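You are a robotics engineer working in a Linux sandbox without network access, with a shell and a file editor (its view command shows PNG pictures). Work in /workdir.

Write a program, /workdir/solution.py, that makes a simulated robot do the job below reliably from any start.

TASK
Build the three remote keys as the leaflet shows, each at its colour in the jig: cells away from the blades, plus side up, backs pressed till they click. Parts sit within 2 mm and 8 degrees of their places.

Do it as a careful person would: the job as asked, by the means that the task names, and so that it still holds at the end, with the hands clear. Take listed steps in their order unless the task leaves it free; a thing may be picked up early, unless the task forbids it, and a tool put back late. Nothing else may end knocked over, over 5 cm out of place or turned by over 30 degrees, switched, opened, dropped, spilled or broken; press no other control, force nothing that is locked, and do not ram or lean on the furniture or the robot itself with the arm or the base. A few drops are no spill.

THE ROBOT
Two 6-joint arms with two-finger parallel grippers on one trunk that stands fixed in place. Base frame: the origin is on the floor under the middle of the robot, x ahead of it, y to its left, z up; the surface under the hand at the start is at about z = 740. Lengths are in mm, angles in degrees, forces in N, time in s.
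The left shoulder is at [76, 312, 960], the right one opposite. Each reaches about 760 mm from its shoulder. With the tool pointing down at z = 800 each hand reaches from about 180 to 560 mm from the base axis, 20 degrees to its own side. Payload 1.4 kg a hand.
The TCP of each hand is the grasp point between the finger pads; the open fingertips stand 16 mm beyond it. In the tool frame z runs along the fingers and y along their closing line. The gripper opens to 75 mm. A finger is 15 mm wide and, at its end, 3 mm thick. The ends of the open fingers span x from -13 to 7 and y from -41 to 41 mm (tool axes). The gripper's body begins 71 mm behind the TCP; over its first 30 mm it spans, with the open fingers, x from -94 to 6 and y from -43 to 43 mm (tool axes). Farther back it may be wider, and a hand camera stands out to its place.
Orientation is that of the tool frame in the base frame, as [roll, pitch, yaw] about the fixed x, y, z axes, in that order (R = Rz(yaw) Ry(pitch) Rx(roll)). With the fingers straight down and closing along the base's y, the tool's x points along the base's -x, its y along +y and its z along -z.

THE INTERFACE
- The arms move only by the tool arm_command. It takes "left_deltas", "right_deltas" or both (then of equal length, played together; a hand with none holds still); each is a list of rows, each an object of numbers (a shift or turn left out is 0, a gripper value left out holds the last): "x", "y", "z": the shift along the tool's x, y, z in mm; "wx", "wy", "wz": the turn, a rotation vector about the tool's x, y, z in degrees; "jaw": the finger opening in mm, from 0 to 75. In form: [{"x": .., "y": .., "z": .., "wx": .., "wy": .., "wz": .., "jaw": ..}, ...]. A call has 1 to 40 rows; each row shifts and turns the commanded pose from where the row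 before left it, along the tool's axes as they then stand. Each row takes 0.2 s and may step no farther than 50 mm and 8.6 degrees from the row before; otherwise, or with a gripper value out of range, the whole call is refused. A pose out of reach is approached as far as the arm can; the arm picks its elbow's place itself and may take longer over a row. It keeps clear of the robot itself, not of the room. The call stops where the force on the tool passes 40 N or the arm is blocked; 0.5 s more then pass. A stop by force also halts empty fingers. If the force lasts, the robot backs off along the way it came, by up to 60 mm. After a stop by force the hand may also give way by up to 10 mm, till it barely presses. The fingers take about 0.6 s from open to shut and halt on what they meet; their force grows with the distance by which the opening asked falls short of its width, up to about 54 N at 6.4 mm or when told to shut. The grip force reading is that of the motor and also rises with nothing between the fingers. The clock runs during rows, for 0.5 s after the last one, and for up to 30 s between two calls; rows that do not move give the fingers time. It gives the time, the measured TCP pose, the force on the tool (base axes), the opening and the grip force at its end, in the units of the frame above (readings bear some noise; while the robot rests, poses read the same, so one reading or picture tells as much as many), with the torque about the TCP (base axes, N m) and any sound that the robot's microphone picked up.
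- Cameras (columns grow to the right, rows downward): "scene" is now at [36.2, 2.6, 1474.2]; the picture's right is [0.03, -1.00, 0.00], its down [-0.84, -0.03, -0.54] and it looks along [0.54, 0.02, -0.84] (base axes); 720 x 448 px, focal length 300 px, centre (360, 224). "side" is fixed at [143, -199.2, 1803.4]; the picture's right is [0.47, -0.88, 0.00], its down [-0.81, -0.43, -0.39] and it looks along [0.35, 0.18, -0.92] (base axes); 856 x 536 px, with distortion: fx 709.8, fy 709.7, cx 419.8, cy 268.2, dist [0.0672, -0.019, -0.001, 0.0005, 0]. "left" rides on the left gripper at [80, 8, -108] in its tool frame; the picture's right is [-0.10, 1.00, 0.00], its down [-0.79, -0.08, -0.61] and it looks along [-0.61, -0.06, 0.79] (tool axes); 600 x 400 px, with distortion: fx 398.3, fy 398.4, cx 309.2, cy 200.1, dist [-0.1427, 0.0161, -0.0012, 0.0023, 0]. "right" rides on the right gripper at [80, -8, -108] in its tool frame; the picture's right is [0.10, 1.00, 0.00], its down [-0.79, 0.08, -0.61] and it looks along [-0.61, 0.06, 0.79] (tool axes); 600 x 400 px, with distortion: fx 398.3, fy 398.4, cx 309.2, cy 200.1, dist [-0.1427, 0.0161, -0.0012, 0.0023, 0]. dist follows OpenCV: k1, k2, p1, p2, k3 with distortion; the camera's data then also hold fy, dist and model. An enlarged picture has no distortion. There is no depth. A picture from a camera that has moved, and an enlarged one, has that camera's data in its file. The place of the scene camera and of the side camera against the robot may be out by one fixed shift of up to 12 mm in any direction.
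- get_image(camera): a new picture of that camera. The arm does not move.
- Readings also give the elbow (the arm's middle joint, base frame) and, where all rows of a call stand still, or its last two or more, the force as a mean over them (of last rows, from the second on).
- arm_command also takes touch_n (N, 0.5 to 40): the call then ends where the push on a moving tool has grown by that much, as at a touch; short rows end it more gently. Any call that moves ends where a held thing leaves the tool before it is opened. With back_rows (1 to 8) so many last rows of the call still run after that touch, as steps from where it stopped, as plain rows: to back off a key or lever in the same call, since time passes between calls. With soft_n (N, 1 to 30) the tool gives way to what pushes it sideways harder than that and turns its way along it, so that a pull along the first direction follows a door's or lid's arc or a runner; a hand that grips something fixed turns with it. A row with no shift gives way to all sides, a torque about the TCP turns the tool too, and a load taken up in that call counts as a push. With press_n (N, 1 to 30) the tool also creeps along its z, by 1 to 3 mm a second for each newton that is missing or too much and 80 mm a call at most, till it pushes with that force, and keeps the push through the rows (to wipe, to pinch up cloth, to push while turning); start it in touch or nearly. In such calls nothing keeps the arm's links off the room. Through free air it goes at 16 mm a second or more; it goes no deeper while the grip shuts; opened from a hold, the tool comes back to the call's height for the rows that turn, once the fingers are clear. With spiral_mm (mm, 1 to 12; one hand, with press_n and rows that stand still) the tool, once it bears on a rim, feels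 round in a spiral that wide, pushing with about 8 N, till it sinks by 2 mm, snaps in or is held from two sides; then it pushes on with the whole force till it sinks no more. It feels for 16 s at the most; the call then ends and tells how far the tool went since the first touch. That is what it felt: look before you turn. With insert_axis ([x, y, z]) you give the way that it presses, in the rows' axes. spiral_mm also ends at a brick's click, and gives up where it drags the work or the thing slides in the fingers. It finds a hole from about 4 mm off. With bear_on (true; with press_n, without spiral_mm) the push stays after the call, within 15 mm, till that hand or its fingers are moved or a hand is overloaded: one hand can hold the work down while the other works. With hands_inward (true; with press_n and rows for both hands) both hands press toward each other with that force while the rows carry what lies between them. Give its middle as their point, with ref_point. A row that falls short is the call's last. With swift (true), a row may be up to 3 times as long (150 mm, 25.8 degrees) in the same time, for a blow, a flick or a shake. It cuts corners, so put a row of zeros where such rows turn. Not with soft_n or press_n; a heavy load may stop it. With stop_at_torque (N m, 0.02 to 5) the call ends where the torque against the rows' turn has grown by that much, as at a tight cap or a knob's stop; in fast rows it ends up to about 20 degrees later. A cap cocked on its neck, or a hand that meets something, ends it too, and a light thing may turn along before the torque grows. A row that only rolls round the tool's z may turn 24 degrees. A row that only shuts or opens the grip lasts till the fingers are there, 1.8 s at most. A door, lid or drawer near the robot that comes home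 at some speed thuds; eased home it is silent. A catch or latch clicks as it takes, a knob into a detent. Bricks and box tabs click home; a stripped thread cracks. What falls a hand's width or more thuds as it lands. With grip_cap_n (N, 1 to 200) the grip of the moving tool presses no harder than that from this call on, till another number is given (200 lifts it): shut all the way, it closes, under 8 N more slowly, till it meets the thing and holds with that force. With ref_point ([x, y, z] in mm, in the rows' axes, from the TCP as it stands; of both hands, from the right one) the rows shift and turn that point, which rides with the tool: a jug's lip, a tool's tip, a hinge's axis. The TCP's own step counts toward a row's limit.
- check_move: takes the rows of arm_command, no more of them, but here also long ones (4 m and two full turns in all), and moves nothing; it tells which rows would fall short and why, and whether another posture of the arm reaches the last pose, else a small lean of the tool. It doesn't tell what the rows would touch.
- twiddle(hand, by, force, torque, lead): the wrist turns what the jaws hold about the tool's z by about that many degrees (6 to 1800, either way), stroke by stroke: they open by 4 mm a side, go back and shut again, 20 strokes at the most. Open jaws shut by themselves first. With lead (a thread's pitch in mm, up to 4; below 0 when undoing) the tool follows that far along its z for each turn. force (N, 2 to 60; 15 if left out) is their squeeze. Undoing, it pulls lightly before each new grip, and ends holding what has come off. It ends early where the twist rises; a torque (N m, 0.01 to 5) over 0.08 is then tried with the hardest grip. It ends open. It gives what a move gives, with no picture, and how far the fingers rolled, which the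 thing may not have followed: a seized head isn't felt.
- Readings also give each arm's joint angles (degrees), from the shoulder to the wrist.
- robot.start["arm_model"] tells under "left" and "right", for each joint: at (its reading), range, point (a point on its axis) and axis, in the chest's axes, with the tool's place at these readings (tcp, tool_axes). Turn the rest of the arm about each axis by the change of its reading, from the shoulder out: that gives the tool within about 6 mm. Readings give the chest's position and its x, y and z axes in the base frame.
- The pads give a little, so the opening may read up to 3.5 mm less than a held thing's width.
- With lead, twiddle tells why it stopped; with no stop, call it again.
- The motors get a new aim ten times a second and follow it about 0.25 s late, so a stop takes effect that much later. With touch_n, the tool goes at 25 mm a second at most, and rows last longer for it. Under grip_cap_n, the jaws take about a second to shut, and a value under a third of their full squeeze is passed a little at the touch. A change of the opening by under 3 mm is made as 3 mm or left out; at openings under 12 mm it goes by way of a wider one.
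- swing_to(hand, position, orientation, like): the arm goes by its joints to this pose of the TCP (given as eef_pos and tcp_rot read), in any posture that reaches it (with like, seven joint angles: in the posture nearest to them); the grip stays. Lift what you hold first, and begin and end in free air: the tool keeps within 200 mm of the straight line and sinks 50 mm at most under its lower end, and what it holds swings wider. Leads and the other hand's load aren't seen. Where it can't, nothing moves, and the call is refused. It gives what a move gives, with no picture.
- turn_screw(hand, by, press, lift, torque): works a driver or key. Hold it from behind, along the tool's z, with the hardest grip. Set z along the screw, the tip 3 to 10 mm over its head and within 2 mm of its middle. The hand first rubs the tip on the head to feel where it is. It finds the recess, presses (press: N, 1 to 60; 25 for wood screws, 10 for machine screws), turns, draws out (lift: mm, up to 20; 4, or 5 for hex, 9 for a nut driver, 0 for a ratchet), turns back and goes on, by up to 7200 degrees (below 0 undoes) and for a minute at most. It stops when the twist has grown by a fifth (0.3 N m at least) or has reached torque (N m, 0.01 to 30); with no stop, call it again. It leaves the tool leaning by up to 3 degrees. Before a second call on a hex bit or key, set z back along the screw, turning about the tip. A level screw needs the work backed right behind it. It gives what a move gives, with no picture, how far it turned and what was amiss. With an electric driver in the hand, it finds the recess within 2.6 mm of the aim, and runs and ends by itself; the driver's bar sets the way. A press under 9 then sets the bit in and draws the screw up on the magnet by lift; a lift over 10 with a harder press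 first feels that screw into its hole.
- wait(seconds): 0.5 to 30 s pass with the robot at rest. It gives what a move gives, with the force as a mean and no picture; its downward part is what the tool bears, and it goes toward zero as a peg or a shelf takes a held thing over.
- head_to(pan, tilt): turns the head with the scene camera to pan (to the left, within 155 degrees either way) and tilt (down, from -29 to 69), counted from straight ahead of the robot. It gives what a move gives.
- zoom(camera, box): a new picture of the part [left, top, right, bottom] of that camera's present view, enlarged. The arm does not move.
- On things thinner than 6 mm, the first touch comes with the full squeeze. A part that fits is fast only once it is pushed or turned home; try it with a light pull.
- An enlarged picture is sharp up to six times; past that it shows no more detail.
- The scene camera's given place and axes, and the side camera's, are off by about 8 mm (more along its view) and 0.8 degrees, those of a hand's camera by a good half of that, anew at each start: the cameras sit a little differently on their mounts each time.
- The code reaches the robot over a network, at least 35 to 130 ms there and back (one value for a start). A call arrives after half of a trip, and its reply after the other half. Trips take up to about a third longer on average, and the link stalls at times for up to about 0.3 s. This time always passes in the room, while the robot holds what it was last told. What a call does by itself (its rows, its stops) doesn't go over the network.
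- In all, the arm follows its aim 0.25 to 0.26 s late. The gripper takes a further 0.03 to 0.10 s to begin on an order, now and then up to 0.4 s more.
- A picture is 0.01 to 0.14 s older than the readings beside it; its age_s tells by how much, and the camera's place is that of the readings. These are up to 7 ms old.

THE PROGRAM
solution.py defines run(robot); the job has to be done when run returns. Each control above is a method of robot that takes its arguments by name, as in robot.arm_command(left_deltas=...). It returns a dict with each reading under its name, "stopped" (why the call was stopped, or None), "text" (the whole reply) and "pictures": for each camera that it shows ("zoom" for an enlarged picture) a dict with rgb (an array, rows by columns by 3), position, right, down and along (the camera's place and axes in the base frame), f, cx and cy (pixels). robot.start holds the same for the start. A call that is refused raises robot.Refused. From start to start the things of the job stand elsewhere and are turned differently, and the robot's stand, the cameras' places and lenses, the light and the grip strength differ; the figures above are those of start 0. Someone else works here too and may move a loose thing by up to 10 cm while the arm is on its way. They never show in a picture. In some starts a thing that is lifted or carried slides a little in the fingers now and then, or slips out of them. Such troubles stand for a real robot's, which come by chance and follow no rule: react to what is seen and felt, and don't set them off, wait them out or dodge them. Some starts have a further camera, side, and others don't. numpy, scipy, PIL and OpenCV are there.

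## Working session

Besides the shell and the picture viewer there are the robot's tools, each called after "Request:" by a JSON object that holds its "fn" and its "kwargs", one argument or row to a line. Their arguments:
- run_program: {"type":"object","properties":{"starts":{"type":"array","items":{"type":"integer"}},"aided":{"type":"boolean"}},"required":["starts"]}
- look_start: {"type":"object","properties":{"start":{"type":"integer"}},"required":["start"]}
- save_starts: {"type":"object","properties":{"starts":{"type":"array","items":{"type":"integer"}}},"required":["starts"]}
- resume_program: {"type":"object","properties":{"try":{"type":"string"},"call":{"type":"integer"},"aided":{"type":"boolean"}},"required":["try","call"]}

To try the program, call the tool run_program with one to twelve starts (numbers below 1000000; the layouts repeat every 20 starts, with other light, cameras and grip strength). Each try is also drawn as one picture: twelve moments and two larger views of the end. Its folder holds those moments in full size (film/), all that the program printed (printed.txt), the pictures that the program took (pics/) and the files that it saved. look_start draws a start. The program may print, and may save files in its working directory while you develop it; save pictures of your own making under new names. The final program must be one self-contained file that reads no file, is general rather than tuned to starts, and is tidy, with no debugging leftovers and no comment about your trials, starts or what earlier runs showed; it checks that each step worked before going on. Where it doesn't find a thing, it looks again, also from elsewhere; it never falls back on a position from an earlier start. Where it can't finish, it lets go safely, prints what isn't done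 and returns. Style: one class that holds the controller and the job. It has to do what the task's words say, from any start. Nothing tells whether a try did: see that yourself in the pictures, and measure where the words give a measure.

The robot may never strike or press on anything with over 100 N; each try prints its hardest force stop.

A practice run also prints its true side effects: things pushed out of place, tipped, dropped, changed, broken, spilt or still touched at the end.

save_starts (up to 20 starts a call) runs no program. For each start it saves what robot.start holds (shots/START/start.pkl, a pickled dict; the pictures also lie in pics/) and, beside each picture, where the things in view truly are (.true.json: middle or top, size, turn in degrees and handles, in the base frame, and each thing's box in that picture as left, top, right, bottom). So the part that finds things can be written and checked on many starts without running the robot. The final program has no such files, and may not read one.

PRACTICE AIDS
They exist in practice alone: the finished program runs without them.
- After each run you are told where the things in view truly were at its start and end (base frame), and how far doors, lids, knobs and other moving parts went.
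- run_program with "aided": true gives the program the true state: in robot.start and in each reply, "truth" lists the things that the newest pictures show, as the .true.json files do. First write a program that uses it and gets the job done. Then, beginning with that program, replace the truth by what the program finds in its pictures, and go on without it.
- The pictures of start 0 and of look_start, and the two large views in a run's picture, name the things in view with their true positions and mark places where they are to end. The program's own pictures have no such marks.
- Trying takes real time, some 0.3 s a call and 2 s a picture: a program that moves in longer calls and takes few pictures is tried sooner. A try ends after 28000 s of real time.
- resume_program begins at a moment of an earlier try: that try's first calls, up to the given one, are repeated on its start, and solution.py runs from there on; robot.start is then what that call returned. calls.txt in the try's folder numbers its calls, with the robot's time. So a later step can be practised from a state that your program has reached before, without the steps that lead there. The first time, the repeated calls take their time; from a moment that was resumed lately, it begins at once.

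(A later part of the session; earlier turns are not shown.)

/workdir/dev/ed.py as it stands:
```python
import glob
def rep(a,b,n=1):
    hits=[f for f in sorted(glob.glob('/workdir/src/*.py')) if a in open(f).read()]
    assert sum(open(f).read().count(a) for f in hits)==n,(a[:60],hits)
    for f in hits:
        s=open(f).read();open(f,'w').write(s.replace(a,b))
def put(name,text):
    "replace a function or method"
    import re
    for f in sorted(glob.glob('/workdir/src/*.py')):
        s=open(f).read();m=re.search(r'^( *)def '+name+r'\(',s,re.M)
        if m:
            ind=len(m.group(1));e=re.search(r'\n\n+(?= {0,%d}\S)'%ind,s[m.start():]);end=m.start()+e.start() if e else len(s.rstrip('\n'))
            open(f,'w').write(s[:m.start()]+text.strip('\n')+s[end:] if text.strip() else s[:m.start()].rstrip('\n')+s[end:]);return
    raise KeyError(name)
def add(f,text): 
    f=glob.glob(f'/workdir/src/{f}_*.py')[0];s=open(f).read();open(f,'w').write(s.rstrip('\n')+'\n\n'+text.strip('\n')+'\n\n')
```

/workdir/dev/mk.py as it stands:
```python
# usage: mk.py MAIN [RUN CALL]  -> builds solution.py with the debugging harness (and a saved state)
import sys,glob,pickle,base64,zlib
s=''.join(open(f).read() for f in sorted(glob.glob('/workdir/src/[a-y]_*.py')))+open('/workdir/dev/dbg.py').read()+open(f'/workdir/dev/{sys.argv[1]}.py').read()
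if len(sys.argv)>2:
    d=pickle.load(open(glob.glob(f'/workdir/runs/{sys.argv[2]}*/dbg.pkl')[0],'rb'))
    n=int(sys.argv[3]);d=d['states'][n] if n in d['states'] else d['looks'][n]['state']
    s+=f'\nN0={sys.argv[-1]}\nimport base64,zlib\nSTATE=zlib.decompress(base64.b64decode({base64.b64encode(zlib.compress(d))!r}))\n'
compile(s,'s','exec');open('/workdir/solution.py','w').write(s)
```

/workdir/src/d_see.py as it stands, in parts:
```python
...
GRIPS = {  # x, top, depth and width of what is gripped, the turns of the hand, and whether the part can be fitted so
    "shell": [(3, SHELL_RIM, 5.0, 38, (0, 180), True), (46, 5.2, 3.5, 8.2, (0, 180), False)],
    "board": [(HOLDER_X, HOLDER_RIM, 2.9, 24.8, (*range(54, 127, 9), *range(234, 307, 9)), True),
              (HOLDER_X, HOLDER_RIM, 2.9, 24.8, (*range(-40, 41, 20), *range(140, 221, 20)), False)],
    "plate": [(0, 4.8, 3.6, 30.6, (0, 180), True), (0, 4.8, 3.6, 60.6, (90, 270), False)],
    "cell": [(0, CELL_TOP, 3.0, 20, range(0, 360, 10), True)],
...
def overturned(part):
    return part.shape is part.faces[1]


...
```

```bash
cd /workdir && cat src/e_arm.py src/f_move.py src/g_plan.py
```

```text
    # ------------------------------------------------------------ where a hand truly is

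    def new_arm(self, hand):
        """An arm's state. Its bias tells how the true pose differs from the one that is read."""
        motors = self.motors(hand)
        return SimpleNamespace(hand=hand, aim=motors, motors=motors, slack=np.zeros(6), lag=JOINT_LAG.copy(),
                               jaw=self.reading[hand + "_opening"], mount=None, part=None, hold=None, width=0,
                               bias=np.zeros(len(BIAS_SIZES)), doubt=np.diag(BIAS_SIZES ** 2), looked_at=None)

    def motors(self, hand):
        """The angles that the motors read, made finer by the reading of the TCP."""
        q = np.delete(self.reading[hand + "_joint angles"], 2).astype(float)
        pose = forward(hand, q)
        rates = pose[:3, :3] @ jacobian(hand, q)[:3]
        miss = self.reading[hand + "_eef_pos"] - pose[:3, 3]
        return q + rates.T @ np.linalg.solve(rates @ rates.T + 4 * np.eye(3), miss)

    def listen(self, reply):
        """Keeps track of whether a back has last snapped on or popped off."""
        heard = str(reply.get("heard"))
        if "snap" in heard or "pop" in heard:
            self.clicked = heard.rfind("snap") > heard.rfind("pop")

    def note(self, reply):
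        """Takes in the readings of a move."""
        self.reading = reply
        self.listen(reply)
        for arm in self.arms.values():
            motors = self.motors(arm.hand)
            arm.slack, arm.motors = np.clip(arm.slack + motors - arm.motors, -JOINT_PLAY, JOINT_PLAY), motors

    def joints(self, arm):
        """The angles of the links, which trail their motors."""
        return arm.motors - arm.slack - JOINT_FLEX * (arm.aim - arm.motors)

    def tool(self, arm, q=None, bias=None):
        """The true pose of the fingers at joint angles q (by default those of now)."""
        q = self.joints(arm) if q is None else q
        zero, stand, wrist, play, sag = np.split(arm.bias if bias is None else bias, [6, 12, 18, 24])
        droop = np.r_[0, sag * np.sin(np.radians(np.cumsum(q[1:4]))), 0, 0]
        return (frame(500, 0, TABLE) @ twist(stand) @ frame(-500, 0, -TABLE)
                @ forward(arm.hand, q + zero + droop) @ twist(wrist + play))

    def gripper(self, arm, pose):
        return SimpleNamespace(shape=gripper_shape(max(self.reading[arm.hand + "_opening"], 0)), pose=pose)

    def find_fingers(self, arm, picture):
        """Measures where the hand's camera sits against the fingers."""
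        read = frame(*self.reading[arm.hand + "_eef_pos"], *self.reading[arm.hand + "_tcp_rot"])
        view = make_view(picture, inv(read) @ camera_pose(picture), self.gains[arm.hand])
        fingers = self.gripper(arm, None)
        draws = twist(self.rng.normal(size=(12000, 6)) * [8, 7, 8, 0, 0, 0])
        if match(view, fingers, [], draws, np.array([8, 8, 8, 0.2, 0.2, 0.2]), 2) > 0.7:
            arm.mount = inv(fingers.pose) @ view.camera

    def locate_hand(self, arm, picture):
        """Fits the hand's camera to the things that it shows, and learns the arm's bias from that."""
        q = self.joints(arm)
        if arm.looked_at is not None:
            keep = np.ones(len(BIAS_SIZES))
            keep[18:24] = 0.9 * np.exp(-norm(q - arm.looked_at) / 40)
            arm.bias = arm.bias * keep
            arm.doubt = arm.doubt * np.outer(keep, keep) + np.diag(BIAS_SIZES ** 2 * (1 - keep ** 2))
        arm.looked_at = q
        tool = self.tool(arm, q)
        rates = np.array([offset(tool, self.tool(arm, q, arm.bias + 0.01 * e)) / 0.01
                          for e in np.eye(len(BIAS_SIZES))]).T
        doubt = rates @ arm.doubt @ rates.T
        spread = np.linalg.cholesky(doubt)
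        view = make_view(picture, tool @ arm.mount, self.gains[arm.hand])
        around = [thing for thing in self.things() if thing is not arm.part]

        def blockers():
            now = view.camera @ inv(arm.mount)
            held = [SimpleNamespace(shape=arm.part.shape, pose=now @ arm.hold)] if arm.part else []
            return [self.gripper(arm, now)] + held

        def attempt(start):
            view.camera = start @ arm.mount
            copies = [SimpleNamespace(**vars(thing)) for thing in around]
            marks = [copy for copy, edges in zip(copies, seen) if len(edges) > 8]
            others = copies + blockers()
            information = refine(view, marks, [mark.spread / 4 for mark in marks], others, start, spread,
                                 (8, 5, 3, 2, 2))
            shares, counts = np.array([agreement(view, mark, others) for mark in marks]).T
            return shares @ counts, counts.sum(), information, view.camera

        seen = [seen_edges(view, thing, around + blockers()) if thing.spread is not FREE else [] for thing in around]
        view.located = False
        if max(map(len, seen)) < 20:
            return view
        tries = [attempt(tool)]
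        if tries[0][0] < 0.7 * tries[0][1]:
            edges = np.vstack([np.c_[apply(thing.pose, e[:, :3]), e[:, 3:6] @ thing.pose[:3, :3].T, e[:, 6:9],
                                     0 * e[:, 9], e[:, 10]] for thing, e in zip(around, seen) if len(e)])
            draws = np.zeros((1, 6))
            for scale, level in ((1.3, 8), (0.3, 4)):
                draws = np.resize(draws, (6000, 6)) + scale * self.rng.normal(size=(6000, 6)) @ spread.T
                draws = draws[best_guesses(view, edges, inv(tool @ twist(draws) @ arm.mount), level, 4, 150)]
            tries += [attempt(tool @ twist(draw)) for draw in draws]
        hits, count, information, camera = max(tries, key=lambda result: result[0])
        view.located = hits > max(0.4 * count, 20)
        view.share = hits / max(count, 1), count, len(tries)  #D
        if view.located:
            gain = arm.doubt @ rates.T
            for _ in range(3):
                arm.bias = arm.bias + gain @ np.linalg.solve(doubt, offset(self.tool(arm, q), camera @ inv(arm.mount)))
            arm.doubt = arm.doubt - gain @ information @ inv(np.eye(6) + doubt @ information) @ gain.T
        view.camera = self.tool(arm, q) @ arm.mount
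        return view

    def look(self, arm, part=None, colour=None):
        """Takes a picture with the hand's camera: finds the hand, its hold, a loose part and a key in it."""
        reply = self.robot.get_image(camera=arm.hand)
        self.listen(reply)
        picture = reply["pictures"][arm.hand]
        if arm.part:
            self.check_hold(arm, picture)
        view = self.locate_hand(arm, picture)
        tool = self.tool(arm)
        if arm.part:
            arm.part.pose = tool @ arm.hold
        view.others = self.things() + [self.gripper(arm, tool)]
        if colour and view.located:
            self.follow(view, self.built[colour])
        if part and not self.track(view, part, (tool @ TIP)[2] < top_of(part)[2] + 8):
            self.phantoms.append((part.kind, part.last))
            raise RuntimeError(f"a {part.kind} is not where it was")
        return view

    def upper_side(self, arm, view, cell):
        """Tells the cell's plus side from its blank minus side by the print, in an enlarged picture."""
        middle, half = project(view, apply(inv(view.camera), top_of(cell)))[0], view.size / 9
        middle = np.clip(middle, half, view.size - half)
        picture = self.robot.zoom(camera=arm.hand, box=np.r_[middle - half, middle + half].tolist())["pictures"]["zoom"]
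        close = make_view(picture, view.camera, self.gains[arm.hand])
        self.log("INK %.3f o%.2f" % (ink(close, cell), openness(close, cell.pose)), [t["tilt"] for t in sorted(self.robot.truth or [], key=lambda t: norm(t["centre"] - cell.pose[:3, 3]) if "cell" in t["name"] else 1e9)[:1]]); self.zooms[self.robot.n] = picture, view.camera, self.gains[arm.hand], cell.pose  #D
        return PLUS_UP if ink(close, cell) > 0.05 else MINUS_UP

    def holds(self, arm):
        """Whether something keeps the fingers from shutting as far as they were told."""
        return self.reading[arm.hand + "_opening"] > arm.jaw + 1

    def check_hold(self, arm, picture):
        """Measures how the part sits in the fingers, unless it is seen edge-on."""
        if not self.holds(arm):
            raise RuntimeError(f"a {arm.part.kind} has left the fingers")
        view, fingers = make_view(picture, arm.mount, self.gains[arm.hand]), [self.gripper(arm, np.eye(4))]
        small = arm.part.kind == "cell"
        if openness(view, arm.hold) < (0.3 if small else 0.1):
            return
        held = SimpleNamespace(shape=dim_shape(arm.part), pose=arm.hold)
        refine(view, [held], [HELD / 6], fingers, reaches=(3, 2, 2))
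        share, arm.hold = agreement(view, held, fingers)[0], held.pose
        if share < 0.85:
            poses = arm.hold @ twist(self.rng.normal(size=(3000, 6)) * HELD * (2 if share < 0.5 else 0.7))
            spread, margin = (HELD / 2, 0.2) if small else (HELD, 0.06)
            if match(view, held, fingers, poses, spread, 2, 3) > max(share + margin, 0.45):
                arm.hold = held.pose
        held.pose = arm.hold; view.share = agreement(view, held, fingers)[0]; self.held_view = view, held, fingers  #D

    def calibrate(self, arm):
        """Shows the fingers to the hand's camera against the jig, and finds the hand for the first time."""
        for x in (25, 5, 45, -15):
            spot = (self.jig.pose @ [x, -40 * MIRROR[arm.hand], 0, 1])[:3]
            poses = [pointing_down(*spot, bearing(arm.hand, spot), tilt) @ frame(95, 0, -135)
                     for tilt in (8, 15, 22, 28)]
            self.travel(arm, min(poses, key=lambda pose: self.strain(arm, pose)), 70)
            picture = self.robot.get_image(camera=arm.hand)["pictures"][arm.hand]
            self.find_fingers(arm, picture)
            view = None if arm.mount is None else self.locate_hand(arm, picture)
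            if view and view.located:
                self.balance(arm.hand, view, [self.gripper(arm, self.tool(arm))])
                return
        raise RuntimeError(f"the {arm.hand} hand's camera can't be placed")

    # ------------------------------------------------------------ moving

    def solve(self, arm, goal):
        """Joint angles that put the fingers truly at the goal, or None."""
        q = inverse(arm.hand, goal @ frame(z=-25))
        q = inverse(arm.hand, goal) if q is None else q
        for _ in range(3):
            if q is not None:
                q = inverse(arm.hand, goal @ inv(self.tool(arm, q)) @ forward(arm.hand, q))
        return q

    def reach(self, arm, goal):
        q = self.solve(arm, goal)
        if q is None or q[2] < 22:
            raise RuntimeError("a pose is out of reach")
        return q

    def send(self, arm, path, jaw=None, jaw_row=0):
        """Leads the arm's aim through the given joint angles, a row for each."""
        rows = []
        for q in path:
            q = arm.aim if q is None else np.clip(q, JOINT_RANGE[:, 0] + [1, 1, 17, 1, 1, 1], JOINT_RANGE[:, 1] - 1)
            step = offset(forward(arm.hand, arm.aim), forward(arm.hand, q))
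            count = int(max(norm(step[:3]) / 45, norm(step[3:]) / 8)) + 1
            stages = [twist(step * i / count) for i in range(count + 1)]
            rows += [dict(zip(("x", "y", "z", "wx", "wy", "wz"), offset(a, b).round(6).tolist()))
                     for a, b in zip(stages, stages[1:])]
            arm.aim = q
        if jaw is not None:
            rows[jaw_row]["jaw"] = arm.jaw = float(np.clip(jaw, 0, 75))
        for first in range(0, len(rows), 40):
            self.note(self.robot.arm_command(**{arm.hand + "_deltas": rows[first:first + 40]}))
            if arm.part:
                arm.part.pose = self.tool(arm, arm.motors - arm.slack) @ arm.hold
            reason = self.reading["stopped"]
            if reason or "out of reach" in self.reading["text"]:
                self.back_off(arm)
                raise RuntimeError(reason or "the arm has fallen short")

    def back_off(self, arm):
        """After a stop the arms' aims are unknown: lifts the hand into free air and sets them anew."""
        for _ in range(3):
            pose = forward(arm.hand, arm.motors)
            step = offset(pose, above(pose, (pose @ TIP)[2] + 40))[:3] / 5
            self.note(self.robot.arm_command(**{arm.hand + "_deltas": [dict(zip("xyz", step.tolist()))] * 5}))
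            if all([self.reset_aim(each) for each in self.arms.values()]):
                return

    def reset_aim(self, arm):
        arm.aim = arm.motors
        pose = forward(arm.hand, arm.aim)
        angles = Rotation.from_matrix(pose[:3, :3]).as_euler("xyz", degrees=True)
        try:
            self.note(self.robot.swing_to(hand=arm.hand, position=pose[:3, 3].tolist(), orientation=angles.tolist()))
        except self.robot.Refused:
            return False
        return not self.reading["stopped"]

    def lead(self, arm, way):
        """How far beyond its goal each joint is aimed, to get there against its friction."""
        return arm.lag.mean(0) + np.clip(way / JOINT_STEP, -1, 1) * (arm.lag[1] - arm.lag[0]) / 2

    def glide(self, arm, goals, pace=20, jaw=None, jaw_row=0):
        """Moves through the poses without dipping between them, at so many mm a row."""
        path, start = [], self.joints(arm)
        for goal in goals:
            end = self.reach(arm, goal)
            first, last = forward(arm.hand, start), forward(arm.hand, end)
            count = int(max(norm((last - first)[:3, 3]) / pace, abs(end - start).max() / 5)) + 1
            lead = self.lead(arm, end - start)
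            for share in np.arange(1, count + 1) / count:
                q = start + share * (end - start)
                pose = forward(arm.hand, q)
                level = inverse(arm.hand, frame(z=first[2, 3] + share * (last - first)[2, 3] - pose[2, 3]) @ pose)
                path.append((q if level is None else level) + lead)
            start = end
        self.send(arm, path, jaw, jaw_row)

    def rise(self, arm):
        """Lifts the hand to the height at which it clears everything on the table."""
        tool = self.tool(arm)
        if (tool @ TIP)[2] < CARRY_HEIGHT - 8:
            stages = [frame(z=9) @ tool, above(frame(z=9) @ tool)]
            self.glide(arm, [stage for stage in stages if self.solve(arm, stage) is not None]
                       or [above(tool @ frame(z=-30))], 6)

    def travel(self, arm, goal, jaw=None):
        for other in self.arms.values():
            if other is not arm:
                self.park(other)
        self.rise(arm)
        self.glide(arm, [goal], 20 if arm.part else 35, jaw)

    def park(self, arm):
        m = MIRROR[arm.hand]
        goal = pointing_down(250, -420 * m, 960, -30 * m)
        if norm(offset(self.tool(arm), goal)) > 40:
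            self.rise(arm)
            self.glide(arm, [goal], 40)

    def set_jaw(self, arm, opening):
        self.send(arm, [None] * 3, opening)

    def servo(self, arm, goal, tolerance, point=TIP, calls=20):
        """Works the joints against their friction till a point of the tool is as it would be at the goal.

        The tolerance is given along and about the room's axes. Returns the number of moves made.
        """
        def error(pose):
            turn = Rotation.from_matrix(goal[:3, :3] @ pose[:3, :3].T).as_rotvec(degrees=True)
            return np.r_[((goal - pose) @ point)[:3], turn] / tolerance

        moved = np.ones(6, bool)
        for call in range(calls):
            q, aim = self.joints(arm), arm.aim
            miss = error(self.tool(arm, q))
            if abs(miss).max() < 1:
                return call
            if abs(self.reach(arm, goal) - q).max() > 3 or norm(miss[:3] * tolerance[:3]) > 12:
                self.glide(arm, [goal], 6)
                continue
            rates = np.array([(miss - error(self.tool(arm, q + 0.01 * e))) / 0.01 for e in np.eye(6)]).T
            free = np.ones(6)
            for j in (1, 2, 4, 5, 3, 0):
                used = rates * free
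                way = np.linalg.solve(used.T @ used + 0.01 * np.eye(6), used.T @ miss)
                free[j] = abs(way[j]) > JOINT_STEP[j] * self.rng.uniform(0.3, 0.7)
            sign = np.sign(way) * free
            lead = np.where(sign > 0, arm.lag[1], arm.lag[0]) + np.clip(way, -3, 3)
            lead = np.where(~moved & (sign * (aim - q - lead) > -0.1), aim - q + sign * 0.15, lead)
            middle, half = arm.lag.mean(0), np.maximum(arm.lag[1] - arm.lag[0], 0) / 2
            lead = np.where(free, lead, np.clip(aim - q, middle - 0.7 * half, middle + 0.7 * half))
            self.send(arm, [q + lead])
            now = self.joints(arm)
            moved = sign * (now - q) > 0.4 * JOINT_STEP
            for j in np.flatnonzero(moved):
                side = int(sign[j] > 0)
                arm.lag[side, j] += 0.3 * np.clip(q[j] + lead[j] - now[j] - arm.lag[side, j], -0.5, 0.5)
            arm.lag = np.clip(arm.lag, JOINT_LAG - 0.6, JOINT_LAG + 0.6)
        return calls

    def push(self, arm, force, point=TIP, goal=None):
        """Leads the aim so far beyond a pose (by default that of now) that a point of the tool exerts this force."""
        q = self.joints(arm)
        tool = self.tool(arm, q)
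        way = np.zeros(6) if goal is None else self.reach(arm, goal) - q
        levers = np.array([((self.tool(arm, q + 0.01 * e) - tool) @ point)[:3] for e in np.eye(6)]) / np.radians(10)
        aim = q + way + self.lead(arm, way) + np.degrees(levers @ force / JOINT_STIFFNESS)
        self.send(arm, np.linspace(arm.aim, aim, 4 + int(abs(aim - arm.aim).max() / 4))[1:])

    # ------------------------------------------------------------ choosing a grasp

    def strain(self, arm, tool):
        """How awkward a pose and the way down to it are for the arm; infinite if out of reach."""
        joints = [self.solve(arm, tool)]
        joints.append(None if joints[0] is None else self.solve(arm, above(frame(z=10) @ tool)))
        if joints[1] is None:
            return np.inf
        elbow = min(q[2] for q in joints)
        room = min(np.minimum(q - JOINT_RANGE[:, 0], JOINT_RANGE[:, 1] - q).min() for q in joints)
        at_trunk = any(q[0] > 71.5 or norm((forward(arm.hand, q) @ CAMERA)[:2]) < 215 for q in joints)
        if elbow < 30 or room < 8 or at_trunk:
            return np.inf
        return (180 - slope(tool) + 0.1 * abs(joints[0][5]) + max(65 - elbow, 0) ** 2 / 30 + max(20 - room, 0))

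    def crowding(self, tool, opening, skip=None):
        """How near the hand comes to anything but what is right under it; infinite if it would run into it."""
        points = [(x, sign * (opening / 2 + y), z) for z, rear, thickness in FINGER_ROOM
                  for x in np.linspace(rear, 5.8, 4) for y in (0, thickness) for sign in (1, -1)]
        points += [(x, y, z) for x, z, side in HAND_ROOM for y in range(-side, side + 1, 14)]
        points = apply(tool, np.array(points))
        gap = min([points[:, 2].min() + 2.5 - TABLE]
                  + [-depth_inside(thing, points + [0, 0, 2.5 * (thing.shape.size != PLUS_UP.size)]).max()
                     for thing in self.things() if thing is not skip])
        return np.inf if gap < 0.3 else 15 * max(2.3 - gap, 0)

    def grasps(self, part, cramped):
        """Ways to grip the part, and whether it can then go on to its seat (if upside down: be turned over)."""
        lean, small = slope(part.pose), part.kind == "cell"
        room = 4 if cramped else 5 if part.kind == "board" else 9
        tilts = [*np.arange(-5 * round(lean / 5) - 5, 48 + lean, 5)]
        if overturned(part) and (inv(self.jig.pose) @ part.pose)[0, 3] < -95:
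            tilts.append(TURNING_TILT)
        for x, top, depth, width, turns, direct in GRIPS["plate" if part.kind == "board" and overturned(part) else part.kind]:
            depth = (depth + 2 * (small and lean > 15)) * (0.6 if cramped > 1 else 1)
            direct = direct and (part.spread is FLAT or not small)
            for turn, tilt in product(turns, tilts):
                if lean < 72 and abs((part.pose @ frame(yaw=turn))[2, 1]) < (0.2 if small else 0.45):
                    along, angle = np.clip(tilt / 10, -2.5, 2.5), np.radians(abs(tilt))
                    bite = max((depth - (5.2 - abs(along)) * np.sin(angle)) / max(np.cos(angle), 0.7), 1.5)
                    pose = pointing_down(x, 0, top, turn, tilt) @ frame(-along, 0, bite - TIP[2])
                    turning = tilt == TURNING_TILT and (part.kind != "shell" or turn == 0)
                    yield SimpleNamespace(pose=pose, x=x, width=width, opening=min(max(width + room, 13), 75),
                                          direct=direct and (turning or not overturned(part)))

    def plan(self, part, seat, cramped=0):
        """The best arm and grasp for the part, and by what turn it goes on to its seat, if it can."""
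        turns = {"cell": range(0, 360, 15), "back": (0, 180)}.get(part.kind, (0,))
        options = []
        for grasp in self.grasps(part, cramped):
            tool = part.pose @ grasp.pose
            for arm in self.arms.values():
                if inverse(arm.hand, tool @ frame(z=-25)) is not None or inverse(arm.hand, tool) is not None:
                    cost = (self.strain(arm, tool) + 15 * (grasp.width > 60) + 40 * (grasp.width < 10)
                            + 20 * abs(tool[2, 1]) + 20 * sum(norm(offset(tool, miss)) < 25 for miss in self.misses))
                    options.append((cost, arm, grasp))
        best = np.inf, None, None, None
        for cost, arm, grasp in sorted(options, key=lambda option: option[0]):
            if cost < best[0]:
                cost += self.crowding(part.pose @ grasp.pose, grasp.opening, part)
            if cost < best[0]:
                ways = [(90, None)]
                if seat is not None and grasp.direct and overturned(part):
                    ways = [(0, 0)]
                elif seat is not None and grasp.direct:
                    ways += [(1.5 * self.strain(arm, seat @ frame(yaw=turn) @ grasp.pose), turn) for turn in turns]
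                extra, turn = min(ways, key=lambda way: way[0])
                if cost + extra < best[0]:
                    best = cost + extra, arm, grasp, turn
        return self.plan(part, seat, cramped + 1) if best[1] is None and cramped < 2 else best
```

```bash
cd /workdir && cat dev/dbg.py dev/m1.py dev/m3.py dev/m4.py dev/sm dev/lg dev/ck.py
```

```text
import pickle,os,time,traceback
Trouble=(RuntimeError,ValueError)
np.set_printoptions(precision=1,suppress=True,linewidth=200)
def p6(T): return np.r_[T[:3,3],Rotation.from_matrix(T[:3,:3]).as_euler('xyz',degrees=True)]
def fm(v): return '['+' '.join('%.1f'%x for x in v)+']'
def draw(im,view,things,others,sc=1):
    for t in things:
        e=seen_edges(view,t,others)
        if not len(e):continue
        u,n=project_edges(view,inv(view.camera)@t.pose,e);gp,s=edge_gaps(view,u,n,e,2)
        for a,b,k in zip((u+.5)*sc-.5,n,(abs(gp)<.8)&(s>3)):
            d=b[::-1]*[1,-1]*1.3;cv2.line(im,tuple(((a-d)*16).astype(int)),tuple(((a+d)*16).astype(int)),(0,255,255) if k else (255,0,255),1,cv2.LINE_AA,4)
class Spy:
    def __init__(s,r): s.r=r;s.start=r.start;s.Refused=r.Refused;s.n=globals().get('N0',0);s.pic=None;s.truth=None;s.calls=[];s.f=open('log.txt','w');s.depth=0
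    def log(s,*a): print(s.n,' '*s.depth,*a,file=s.f,flush=True)
    def __getattr__(s,name):
        def f(**k):
            s.n+=1;r=getattr(s.r,name)(**k)
            if r.get('pictures'): s.pic=list(r['pictures'].values())[0];s.truth=r.get('truth')
            if 'time' in r and 'left_eef_pos' in r: s.calls.append((s.n,{a:b for a,b in r.items() if a not in('pictures','truth')},{h:a.aim.copy() for h,a in s.k.arms.items()}))
            if r.get('stopped'): s.log('STOPPED',r['stopped'])
            for l in r['text'].split('\n'):
                if any(w in l.lower() for w in('sound','click','thud','heard')): s.log('SOUND',l,[a for a in r if 'left' not in a and 'right' not in a])
            return r
        return f
class Debug(KeyBuilder):
    def __init__(s,robot):
        super().__init__(Spy(robot));s.robot.k=s;s.log=s.robot.log;s.all=list(s.parts);s.zooms={};s.looks={};s.states={};s.heads={}
    def state(s):
        return pickle.dumps(dict(gains=s.gains,head=s.head,fix=[f.pose for f in s.fixtures],nests=s.nests,parts=[(p.pose,[n for n in('FIXED','FLAT','FREE','LEANING','SEEN') if globals()[n] is p.spread]+[p.last]) for p in s.all],minus=[overturned(p) for p in s.all],closed=s.closed,kept=[s.ix(p) for p in s.parts],
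          built={c:{k:s.ix(p) for k,p in b.items()} for c,b in s.built.items()},arms={h:{**vars(a),'part':s.ix(a.part)} for h,a in s.arms.items()},reading={a:b for a,b in s.reading.items() if a not in('pictures','truth','text','arm_model')}))
    def ix(s,p): return None if p is None else [q is p for q in s.all].index(True)
    def restore(s,b):
        s.all=list(s.parts);d=pickle.loads(b);s.gains=d.get('gains',s.gains);s.head=d['head'];s.nests=d['nests'];s.fixtures=[SimpleNamespace(shape=f,pose=p,spread=FIXED) for f,p in zip([jig_shape(list(s.nests)),tray_shape(LEFT_POSTS),tray_shape(RIGHT_POSTS)],d['fix'])];s.jig=s.fixtures[0]
        for p,(T,n) in zip(s.parts,d['parts']):p.pose=T;p.spread=globals()[n[0]];p.last=n[1] if len(n)>1 else None
        s.built={c:{k:s.parts[i] for k,i in b.items()} for c,b in d['built'].items()};s.reading=d['reading']
        for h,a in d['arms'].items(): vars(s.arms[h]).update(a);s.arms[h].part=None if a['part'] is None else s.parts[a['part']]
        s.closed=d.get('closed',set());s.parts=[s.all[i] for i in d.get('kept',range(12))]
        for p,m in zip(s.all,d.get('minus',[])):p.shape=p.faces[1] if m else p.shape
        for c in s.closed:p=s.all[COLOURS.index(c)];p.shape=key_shape(c);p.faces=p.shape,p.faces[1]
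    def head_view(s,*a):
        v=super().head_view(*a);cv2.imwrite(f'h{s.robot.n:04d}.png',v.image[:,:,::-1].clip(0,255).round().astype(np.uint8))
        s.heads[s.robot.n]=dict(state=s.state() if s.nests else None,view={a:b for a,b in vars(v).items() if a not in('image','gradients')},truth=s.robot.truth);return v
    def locate_hand(s,arm,picture):
        T=s.tool(arm);v=super().locate_hand(arm,picture);s.lv=v;v.jump=offset(T,s.tool(arm));return v
    def look(s,arm,part=None,colour=None):
        parts=[part] if part else [];ot=[]
        st=s.state();s.lv=None;s.held_view=None;n=s.robot.n+1
        try: return super().look(arm,part,colour)
        finally:
            p=s.robot.pic;v=s.lv;im=cv2.resize((255*(p['rgb'][:,:,::-1]/255.)**.7).astype(np.uint8),None,fx=1.5,fy=1.5,interpolation=cv2.INTER_CUBIC);o='look '+arm.hand[0]
            s.looks[n]=dict(state=st,hand=arm.hand,parts=[s.ix(q) for q in parts],colour=colour,cam={a:b for a,b in p.items() if a!='rgb'},q=s.joints(arm),tool=s.tool(arm),share=getattr(v,'share',None),truth=s.robot.truth)
            cv2.imwrite(f'r{n:04d}.png',p['rgb'][:,:,::-1])
            if v is not None:
                ot=s.things()+[s.gripper(arm,s.tool(arm))];draw(im,v,[t for t in s.things() if t is not arm.part],ot,1.5)
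                o+=' cam %.2f/%d/%d'%getattr(v,'share',(0,0,0))+' jump %.1f %.1f'%(norm(v.jump[:3]),norm(v.jump[3:]))
            if s.held_view:
                hv,h,f=s.held_view;draw(im,hv,[h],f,1.5);o+=' held %.2f '%hv.share+fm(p6(frame(pitch=180)@h.pose))+(' at '+fm(p6(arm.part.pose)) if arm.part and arm.part.pose is not None else '')
            for q in parts if v else []: o+=f' {q.kind} '+('LOST' if q.pose is None else '%.2f '%agreement(v,q,ot)[0]+fm(p6(q.pose))+'F'*(q.spread is FLAT)+'-'*overturned(q))
            s.log(o);cv2.imwrite(f'o{n:04d}.jpg',im,[1,88])
    def servo(s,arm,goal,tolerance,point=TIP,*a,**k):
        n=super().servo(arm,goal,tolerance,point,*a,**k);T=s.tool(arm)
        s.log('servo',n,'left',fm(np.r_[((T-goal)@point)[:3],Rotation.from_matrix(T[:3,:3]@goal[:3,:3].T).as_rotvec(degrees=True)]),'F',fm(s.reading[arm.hand+'_ft_force']));return n
    def set_jaw(s,arm,o):
        super().set_jaw(arm,o);s.log('jaw %.1f'%o,s.reading[arm.hand+'_opening'],s.reading[arm.hand+'_gripper_force'])
    def plan(s,part,seat,*a):
        t=time.time();r=super().plan(part,seat,*a)
        if r[1]: T=part.pose@r[2].pose;s.log('plan %.0f'%r[0],r[1].hand,'turn',r[3],'tool',fm(p6(T@frame(pitch=180))),'w',r[2].width,'%.1fs'%(time.time()-t))
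        return r
    def finish(s):
        pickle.dump(dict(zooms=s.zooms,heads=s.heads,looks=s.looks,states=s.states,calls=s.robot.calls),open('dbg.pkl','wb'))
def _wrap(name):
    def f(s,*a,**k):
        if s.nests: s.states.setdefault(s.robot.n,s.state())
        s.log(name.upper(),*[getattr(x,'hand',None) or (f'{x.kind}{s.ix(x)}' if hasattr(x,'kind') else x if isinstance(x,(str,int)) else '') for x in a]);s.robot.depth+=1
        try: return getattr(KeyBuilder,name)(s,*a,**k)
        except Trouble as e: s.log('TROUBLE',name,e);raise
        finally:
            s.robot.depth-=1
            if s.nests: s.states[s.robot.n]=s.state()
    f.__name__=name;setattr(Debug,name,f)
for _n in('pick','set_down','insert','survey','calibrate','snap_on','tuck_in','nudge','fit_part','recover','let_go','turn_over','drag','search'):
    if hasattr(KeyBuilder,_n):_wrap(_n)
def run(robot):
    k=Debug(robot)
    try: main(k)
    except Exception: print(traceback.format_exc()[-700:]);k.log(traceback.format_exc())
    finally: k.finish()
def main(k):
    k.build()
# fault injection: drops parts in mid-carry
def main(k):
    rng=np.random.default_rng(int(sum(k.robot.start['left_eef_pos'])*10+k.robot.start['pictures']['scene']['rgb'].sum())+7);done={}
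    real=k.robot.r.arm_command
    def arm_command(**a):
        for arm in k.arms.values():
            rows=a.get(arm.hand+'_deltas')
            if rows and arm.part and len(rows)>5 and forward(arm.hand,arm.aim)[2,3]>795 and done.get(k.ix(arm.part),0)<1 and rng.random()<(.45 if arm.part.kind=='cell' else .15)*(1.6 if sum(abs(r.get('x',0))+abs(r.get('y',0)) for r in rows)>60 else .4):
                done[k.ix(arm.part)]=1;i=int(rng.integers(len(rows)//3,len(rows)));rows[i]['jaw']=min(arm.width+4,75)
                k.log('INJECT',arm.part.kind,i,len(rows))
                r=dict(real(**{arm.hand+'_deltas':rows[:i+1]+[{},{},{'jaw':arm.jaw},{},{}]}));r['stopped']='injected';return r
        return real(**a)
    k.robot.r=SimpleNamespace(**{n:getattr(k.robot.r,n) for n in('get_image','zoom','swing_to','head_to')},arm_command=arm_command)
    k.build()

# turns upright parts over, to get pictures of their undersides
def main(k):
    k.prepare();GRIPS["plate"]=[(0,3.4,2.9,30.6,(0,180),True)]
    real=k.search
    for i in [(3,1),(6,2),(8,0),(4,1)][int(k.robot.start["left_eef_pos"][0]*10)%4]:
        p=k.all[i]
        try:
            arm,_=k.pick(p,None);p.faces=p.faces[::-1];k.set_down(arm,k.jig.pose)
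            for _ in range(3):
                arm,turn=k.pick(p,k.jig.pose)
                if turn is not None:break
                k.set_down(arm,k.jig.pose)
            def search(part,e):
                for t in (0,50,-50):
                    a=k.nearest_arm(part.last);k.view_from(a,part.last,t);k.look(a)
                return True
            k.search=search;k.turn_over(arm);k.search=real
            for a in k.arms.values():k.park(a)
            k.head_view();k.log([(t['name'],t['centre'],t['tilt']) for t in k.robot.truth if t['centre'][0]<k.jig.pose[0,3]-80])
        except Trouble as e: print(e);k.search=real;k.recover()
#!/usr/bin/env python3
# compact story of runs: only what is unusual
import sys,re,glob
for r in [x for a in sys.argv[1:] for x in sorted(glob.glob(f'/workdir/runs/{a}' if 'start' in a else f'/workdir/runs/{a}_*'))]:
    o='== '+r.split('/')[-1]
    for l in open(r+'/log.txt'):
        w=l.split()
        if len(w)<2:continue
        if w[1]=='FIT_PART':o+=f' |{w[0]} {w[2][:2]}{w[3][0].upper()}'
        elif w[1]=='SEATED?':
            v=[float(x) for x in re.findall(r'-?\d+\.\d+',l)]
            if v[-2]<.75 or v[-2]<v[-1]-.06 or max(map(abs,v[5:7]))>1.15 or v[4]>3.5:o+=f' ({w[0]} sl{v[4]} xy{v[5]},{v[6]} {v[-2]}/{v[-1]})'
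        elif w[1] in('SET_DOWN','NUDGE','SEARCH','DRAG','TURN_OVER','INJECT'):o+=' '+{'SET_DOWN':'SD','NUDGE':'N'}.get(w[1],w[1])
        elif w[1]=='pressed':o+=' P'+w[2]
        elif w[1]=='tucked' and float(w[2])>2.2:o+=f' T{w[0]}:'+''.join(w[2:3])+' '.join(w[3:])
        elif w[1]=='SOUND' and 'snap' not in l:o+=f' {w[0]}:'+w[3]
        elif w[1]=='TROUBLE' and w[2] in('fit_part','recover'):o+=f' !{w[0]} '+re.sub('stopped in row.*held thing.*','SLIP',' '.join(w[3:]))[:70]
        elif 'Error' in l:o+=l
    print(o,'END',w[0])
#!/bin/bash
# lg RUN FROM TO [grep]
awk -v a=$2 -v b=$3 '$1+0>=a && $1+0<=b' /workdir/runs/$1*/log.txt | grep "${4:-.}" | sed 's/  */ /g; s/-0\.0 /0 /g; s/ 0\.0 / 0 /g' | cut -c1-170
# ck.py RUN... : end state by the truth of the last head view
import sys,glob,pickle,numpy as np
for r in [x for a in sys.argv[1:] for x in sorted(glob.glob(f'/workdir/runs/{a}_*'))]:
    D=pickle.load(open(r+'/dbg.pkl','rb'));T=D['heads'][max(D['heads'])]['truth'];o=[]
    S=[t for t in T if t['name']=='key shell']
    for t in T:
        z={'key shell':756,'circuit board':759,'coin cell':760,'key back':763}.get(t['name'])
        if z:
            s=min(S,key=lambda s:np.linalg.norm(np.subtract(s['centre'],t['centre'])));dy=(t['yaw']-s['yaw']+90)%180-90
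            if t['centre'][2]!=z or t['tilt']>0 or (abs(dy)>1 and 'cell' not in t['name']): o.append((t['name'],t['centre'],t['tilt'],dy))
    if o: print(r[14:],o)
```

```bash
cd /workdir/dev && python3 - <<'E'
from ed import *
rep('''        for x, top, depth, width, turns, direct in GRIPS["plate" if part.kind == "board" and overturned(part) else part.kind]:
''','''        grips = GRIPS["overturned board" if part.kind == "board" and overturned(part) else part.kind]
        for x, top, depth, width, turns, direct in grips:
''')
rep('''    "plate": [(0, 4.8''','''    "overturned board": [(0, 4.8''')
E
cd .. && dev/lg 048_start136 160 200 && python3 dev/mk.py m2 048_start136 185 185
```

```text
161 look r cam 0.82/561/1 jump 0.2 0.1 board 0.73 [468.3 -199.4 755.0 0 0 0.8]F
163 servo 2 left [1.4 0.7 0.4 0.1 -0.2 0.1] F [0.7 0.3 0.8]
164 look r cam 0.81/533/1 jump 0.4 0.1 board 0.67 [468.3 -199.4 755.0 0 0 0.8]F
167 servo 3 left [0.1 -0.3 0 0.2 -0.1 -0.3] F [0.0 1.2 1.1]
168 look r cam 0.79/512/1 jump 0.2 0.1 board 0.60 [468.3 -199.5 755.0 0 0 0.8]F
168 servo 0 left [0.0 -0.1 -0.1 0.2 -0.2 -0.3] F [0.0 1.2 1.1]
169 jaw 19.3 23.6 32.8
171 look r
171 TROUBLE pick a board has left the fingers
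171 TROUBLE fit_part a board has left the fingers
171 RECOVER
171 SURVEY
172 STOPPED stopped in row 1 (right hand): the held thing left the tool; the commanded pose is now the measured one
175 TROUBLE survey stopped in row 1 (right hand): the held thing left the tool; the commanded pose is now the measured one
175 TROUBLE recover stopped in row 1 (right hand): the held thing left the tool; the commanded pose is now the measured one
175 RECOVER
175 SURVEY
185 FIT_PART board red
185 SEARCH board3 False
187 look r cam 0.87/360/1 jump 1.2 0.4
189 look r cam 0.85/428/1 jump 0.7 0.2 board 0.86 [472.6 -292.4 746.0 0 0 2.3]F
189 SEARCH board4 False
191 look r cam 0.86/645/1 jump 0.8 0.2
193 look r cam 0.85/366/1 jump 1.3 0.3
195 look r cam 0.81/587/1 jump 0.8 0.3
195 plan 60 right turn 0 tool [456.0 -295.4 766.9 0 -20.0 56.3] w 24.8 0.5s
195 plan 61 right turn 0 tool [453.1 -329.7 775.9 0 -20.0 54.5] w 24.8 0.5s
195 PICK board3 
195 plan 60 right turn 0 tool [456.0 -295.4 766.9 0 -20.0 56.3] w 24.8 0.5s
197 look r cam 0.75/621/1 jump 0.2 0.2 board 0.82 [472.7 -292.4 746.0 0 0 2.4]F
199 look r cam 0.69/567/2 jump 1.2 0.1 board 0.77 [472.6 -292.3 746.0 0 0 2.6]F
200 servo 1 left [-0.8 -0.2 -0.2 0 0.2 0.1] F [-0.7 -0.1 1.6]
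```

```bash
cd /workdir && ls -d runs/048* runs/052* && dev/sm 048_start136 && python3 dev/mk.py m2 048_start136 175 175
```

```text
runs/048_start129
runs/048_start130
runs/048_start131
runs/048_start134
runs/048_start136
runs/048_start138
runs/048_start139
runs/048_start141
runs/048_start142
runs/048_start143
runs/048_start145
runs/048_start146
runs/052_start153
runs/052_start154
runs/052_start155
runs/052_start156
runs/052_start157
== 048_start136 |17 shR |47 shW |80 shB SD |157 boR !171 a board has left the fingers !175 SLIP |185 boR SEARCH SEARCH (228 sl1.0 xy0.6,-0.7 0.71/0.72) |228 boW SEARCH |268 boB SEARCH !297 a board is nowhere to be seen |307 boB SEARCH !336 a board is nowhere to be seen |346 boB SEARCH !375 a board is nowhere to be seen |385 boB SEARCH !414 a board is nowhere to be seen |424 boB SEARCH !453 a board is nowhere to be seen |463 boB SEARCH !492 a board is nowhere to be seen |502 boB SEARCH !531 a board is nowhere to be seen |541 boB SEARCH !570 a board is nowhere to be seen |580 ceR (618 sl4.3 xy0.6,0.2 0.88/1.0) N |632 ceW (713 sl2.4 xy1.1,-1.7 0.98/0.98) N |726 baR T777:2.9[-2.0 -1.4 0.9] P11 |787 baW DRAG SEARCH P14 (862 sl5.0 xy-0.1,-0.3 0.92/0.76) END 862
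```

Request:
{"fn": "resume_program", "kwargs": {
  "try": "048_start136",
  "call": 175,
  "aided": true
}}

```text
start 136: the program ran to its end; ended at 1066 s after 851 calls; force stops 0; side effects: none; picture: runs/053_start136/film.png
truly, at the start (base frame, mm): key shell middle [478.0, 223.0, 759.0], turned -99.0 degrees; circuit board middle [459.0, -204.0, 759.0], turned -91.0 degrees; coin cell middle [561.0, 285.0, 752.0], turned -88.0 degrees; key shell middle [478.0, 158.0, 759.0], turned -91.0 degrees; circuit board middle [459.0, -268.0, 759.0], turned -91.0 degrees; coin cell middle [564.0, 234.0, 748.0], turned -86.0 degrees; key shell middle [479.0, 286.0, 759.0], turned -91.0 degrees; circuit board middle [458.0, -332.0, 759.0], turned -91.0 degrees; coin cell middle [559.0, 170.0, 748.0], turned -95.0 degrees; key back middle [676.0, -300.0, 744.0], turned -114.0 degrees; key back middle [628.0, -32.0, 744.0], turned 164.0 degrees; key back middle [549.0, -269.0, 754.0], turned -91.0 degrees
truly, at the end (base frame, mm): key shell middle [501.0, 51.0, 756.0], turned -91.0 degrees; circuit board middle [479.0, -99.0, 759.0], turned -90.0 degrees; coin cell middle [464.0, -100.0, 760.0], turned 119.0 degrees; key shell middle [501.0, -24.0, 756.0], turned -90.0 degrees; circuit board middle [482.0, 50.0, 759.0], turned -90.0 degrees; coin cell middle [467.0, 51.0, 760.0], turned -131.0 degrees; key shell middle [500.0, -99.0, 756.0], turned -91.0 degrees; circuit board middle [481.0, -23.0, 759.0], turned -90.0 degrees; coin cell middle [466.0, -23.0, 760.0], turned -129.0 degrees; key back middle [481.0, 51.0, 763.0], turned -90.0 degrees; key back middle [481.0, -24.0, 763.0], turned 90.0 degrees; key back middle [480.0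, -99.0, 763.0], turned -91.0 degrees
fit_part: a board is not where it was
fit_part: the fingers have missed a board
fit_part: the fingers have missed a board
fit_part: the fingers have missed a board
fit_part: stopped in row 21 (left hand): the held thing left the tool; the commanded pose is now the measured one
```

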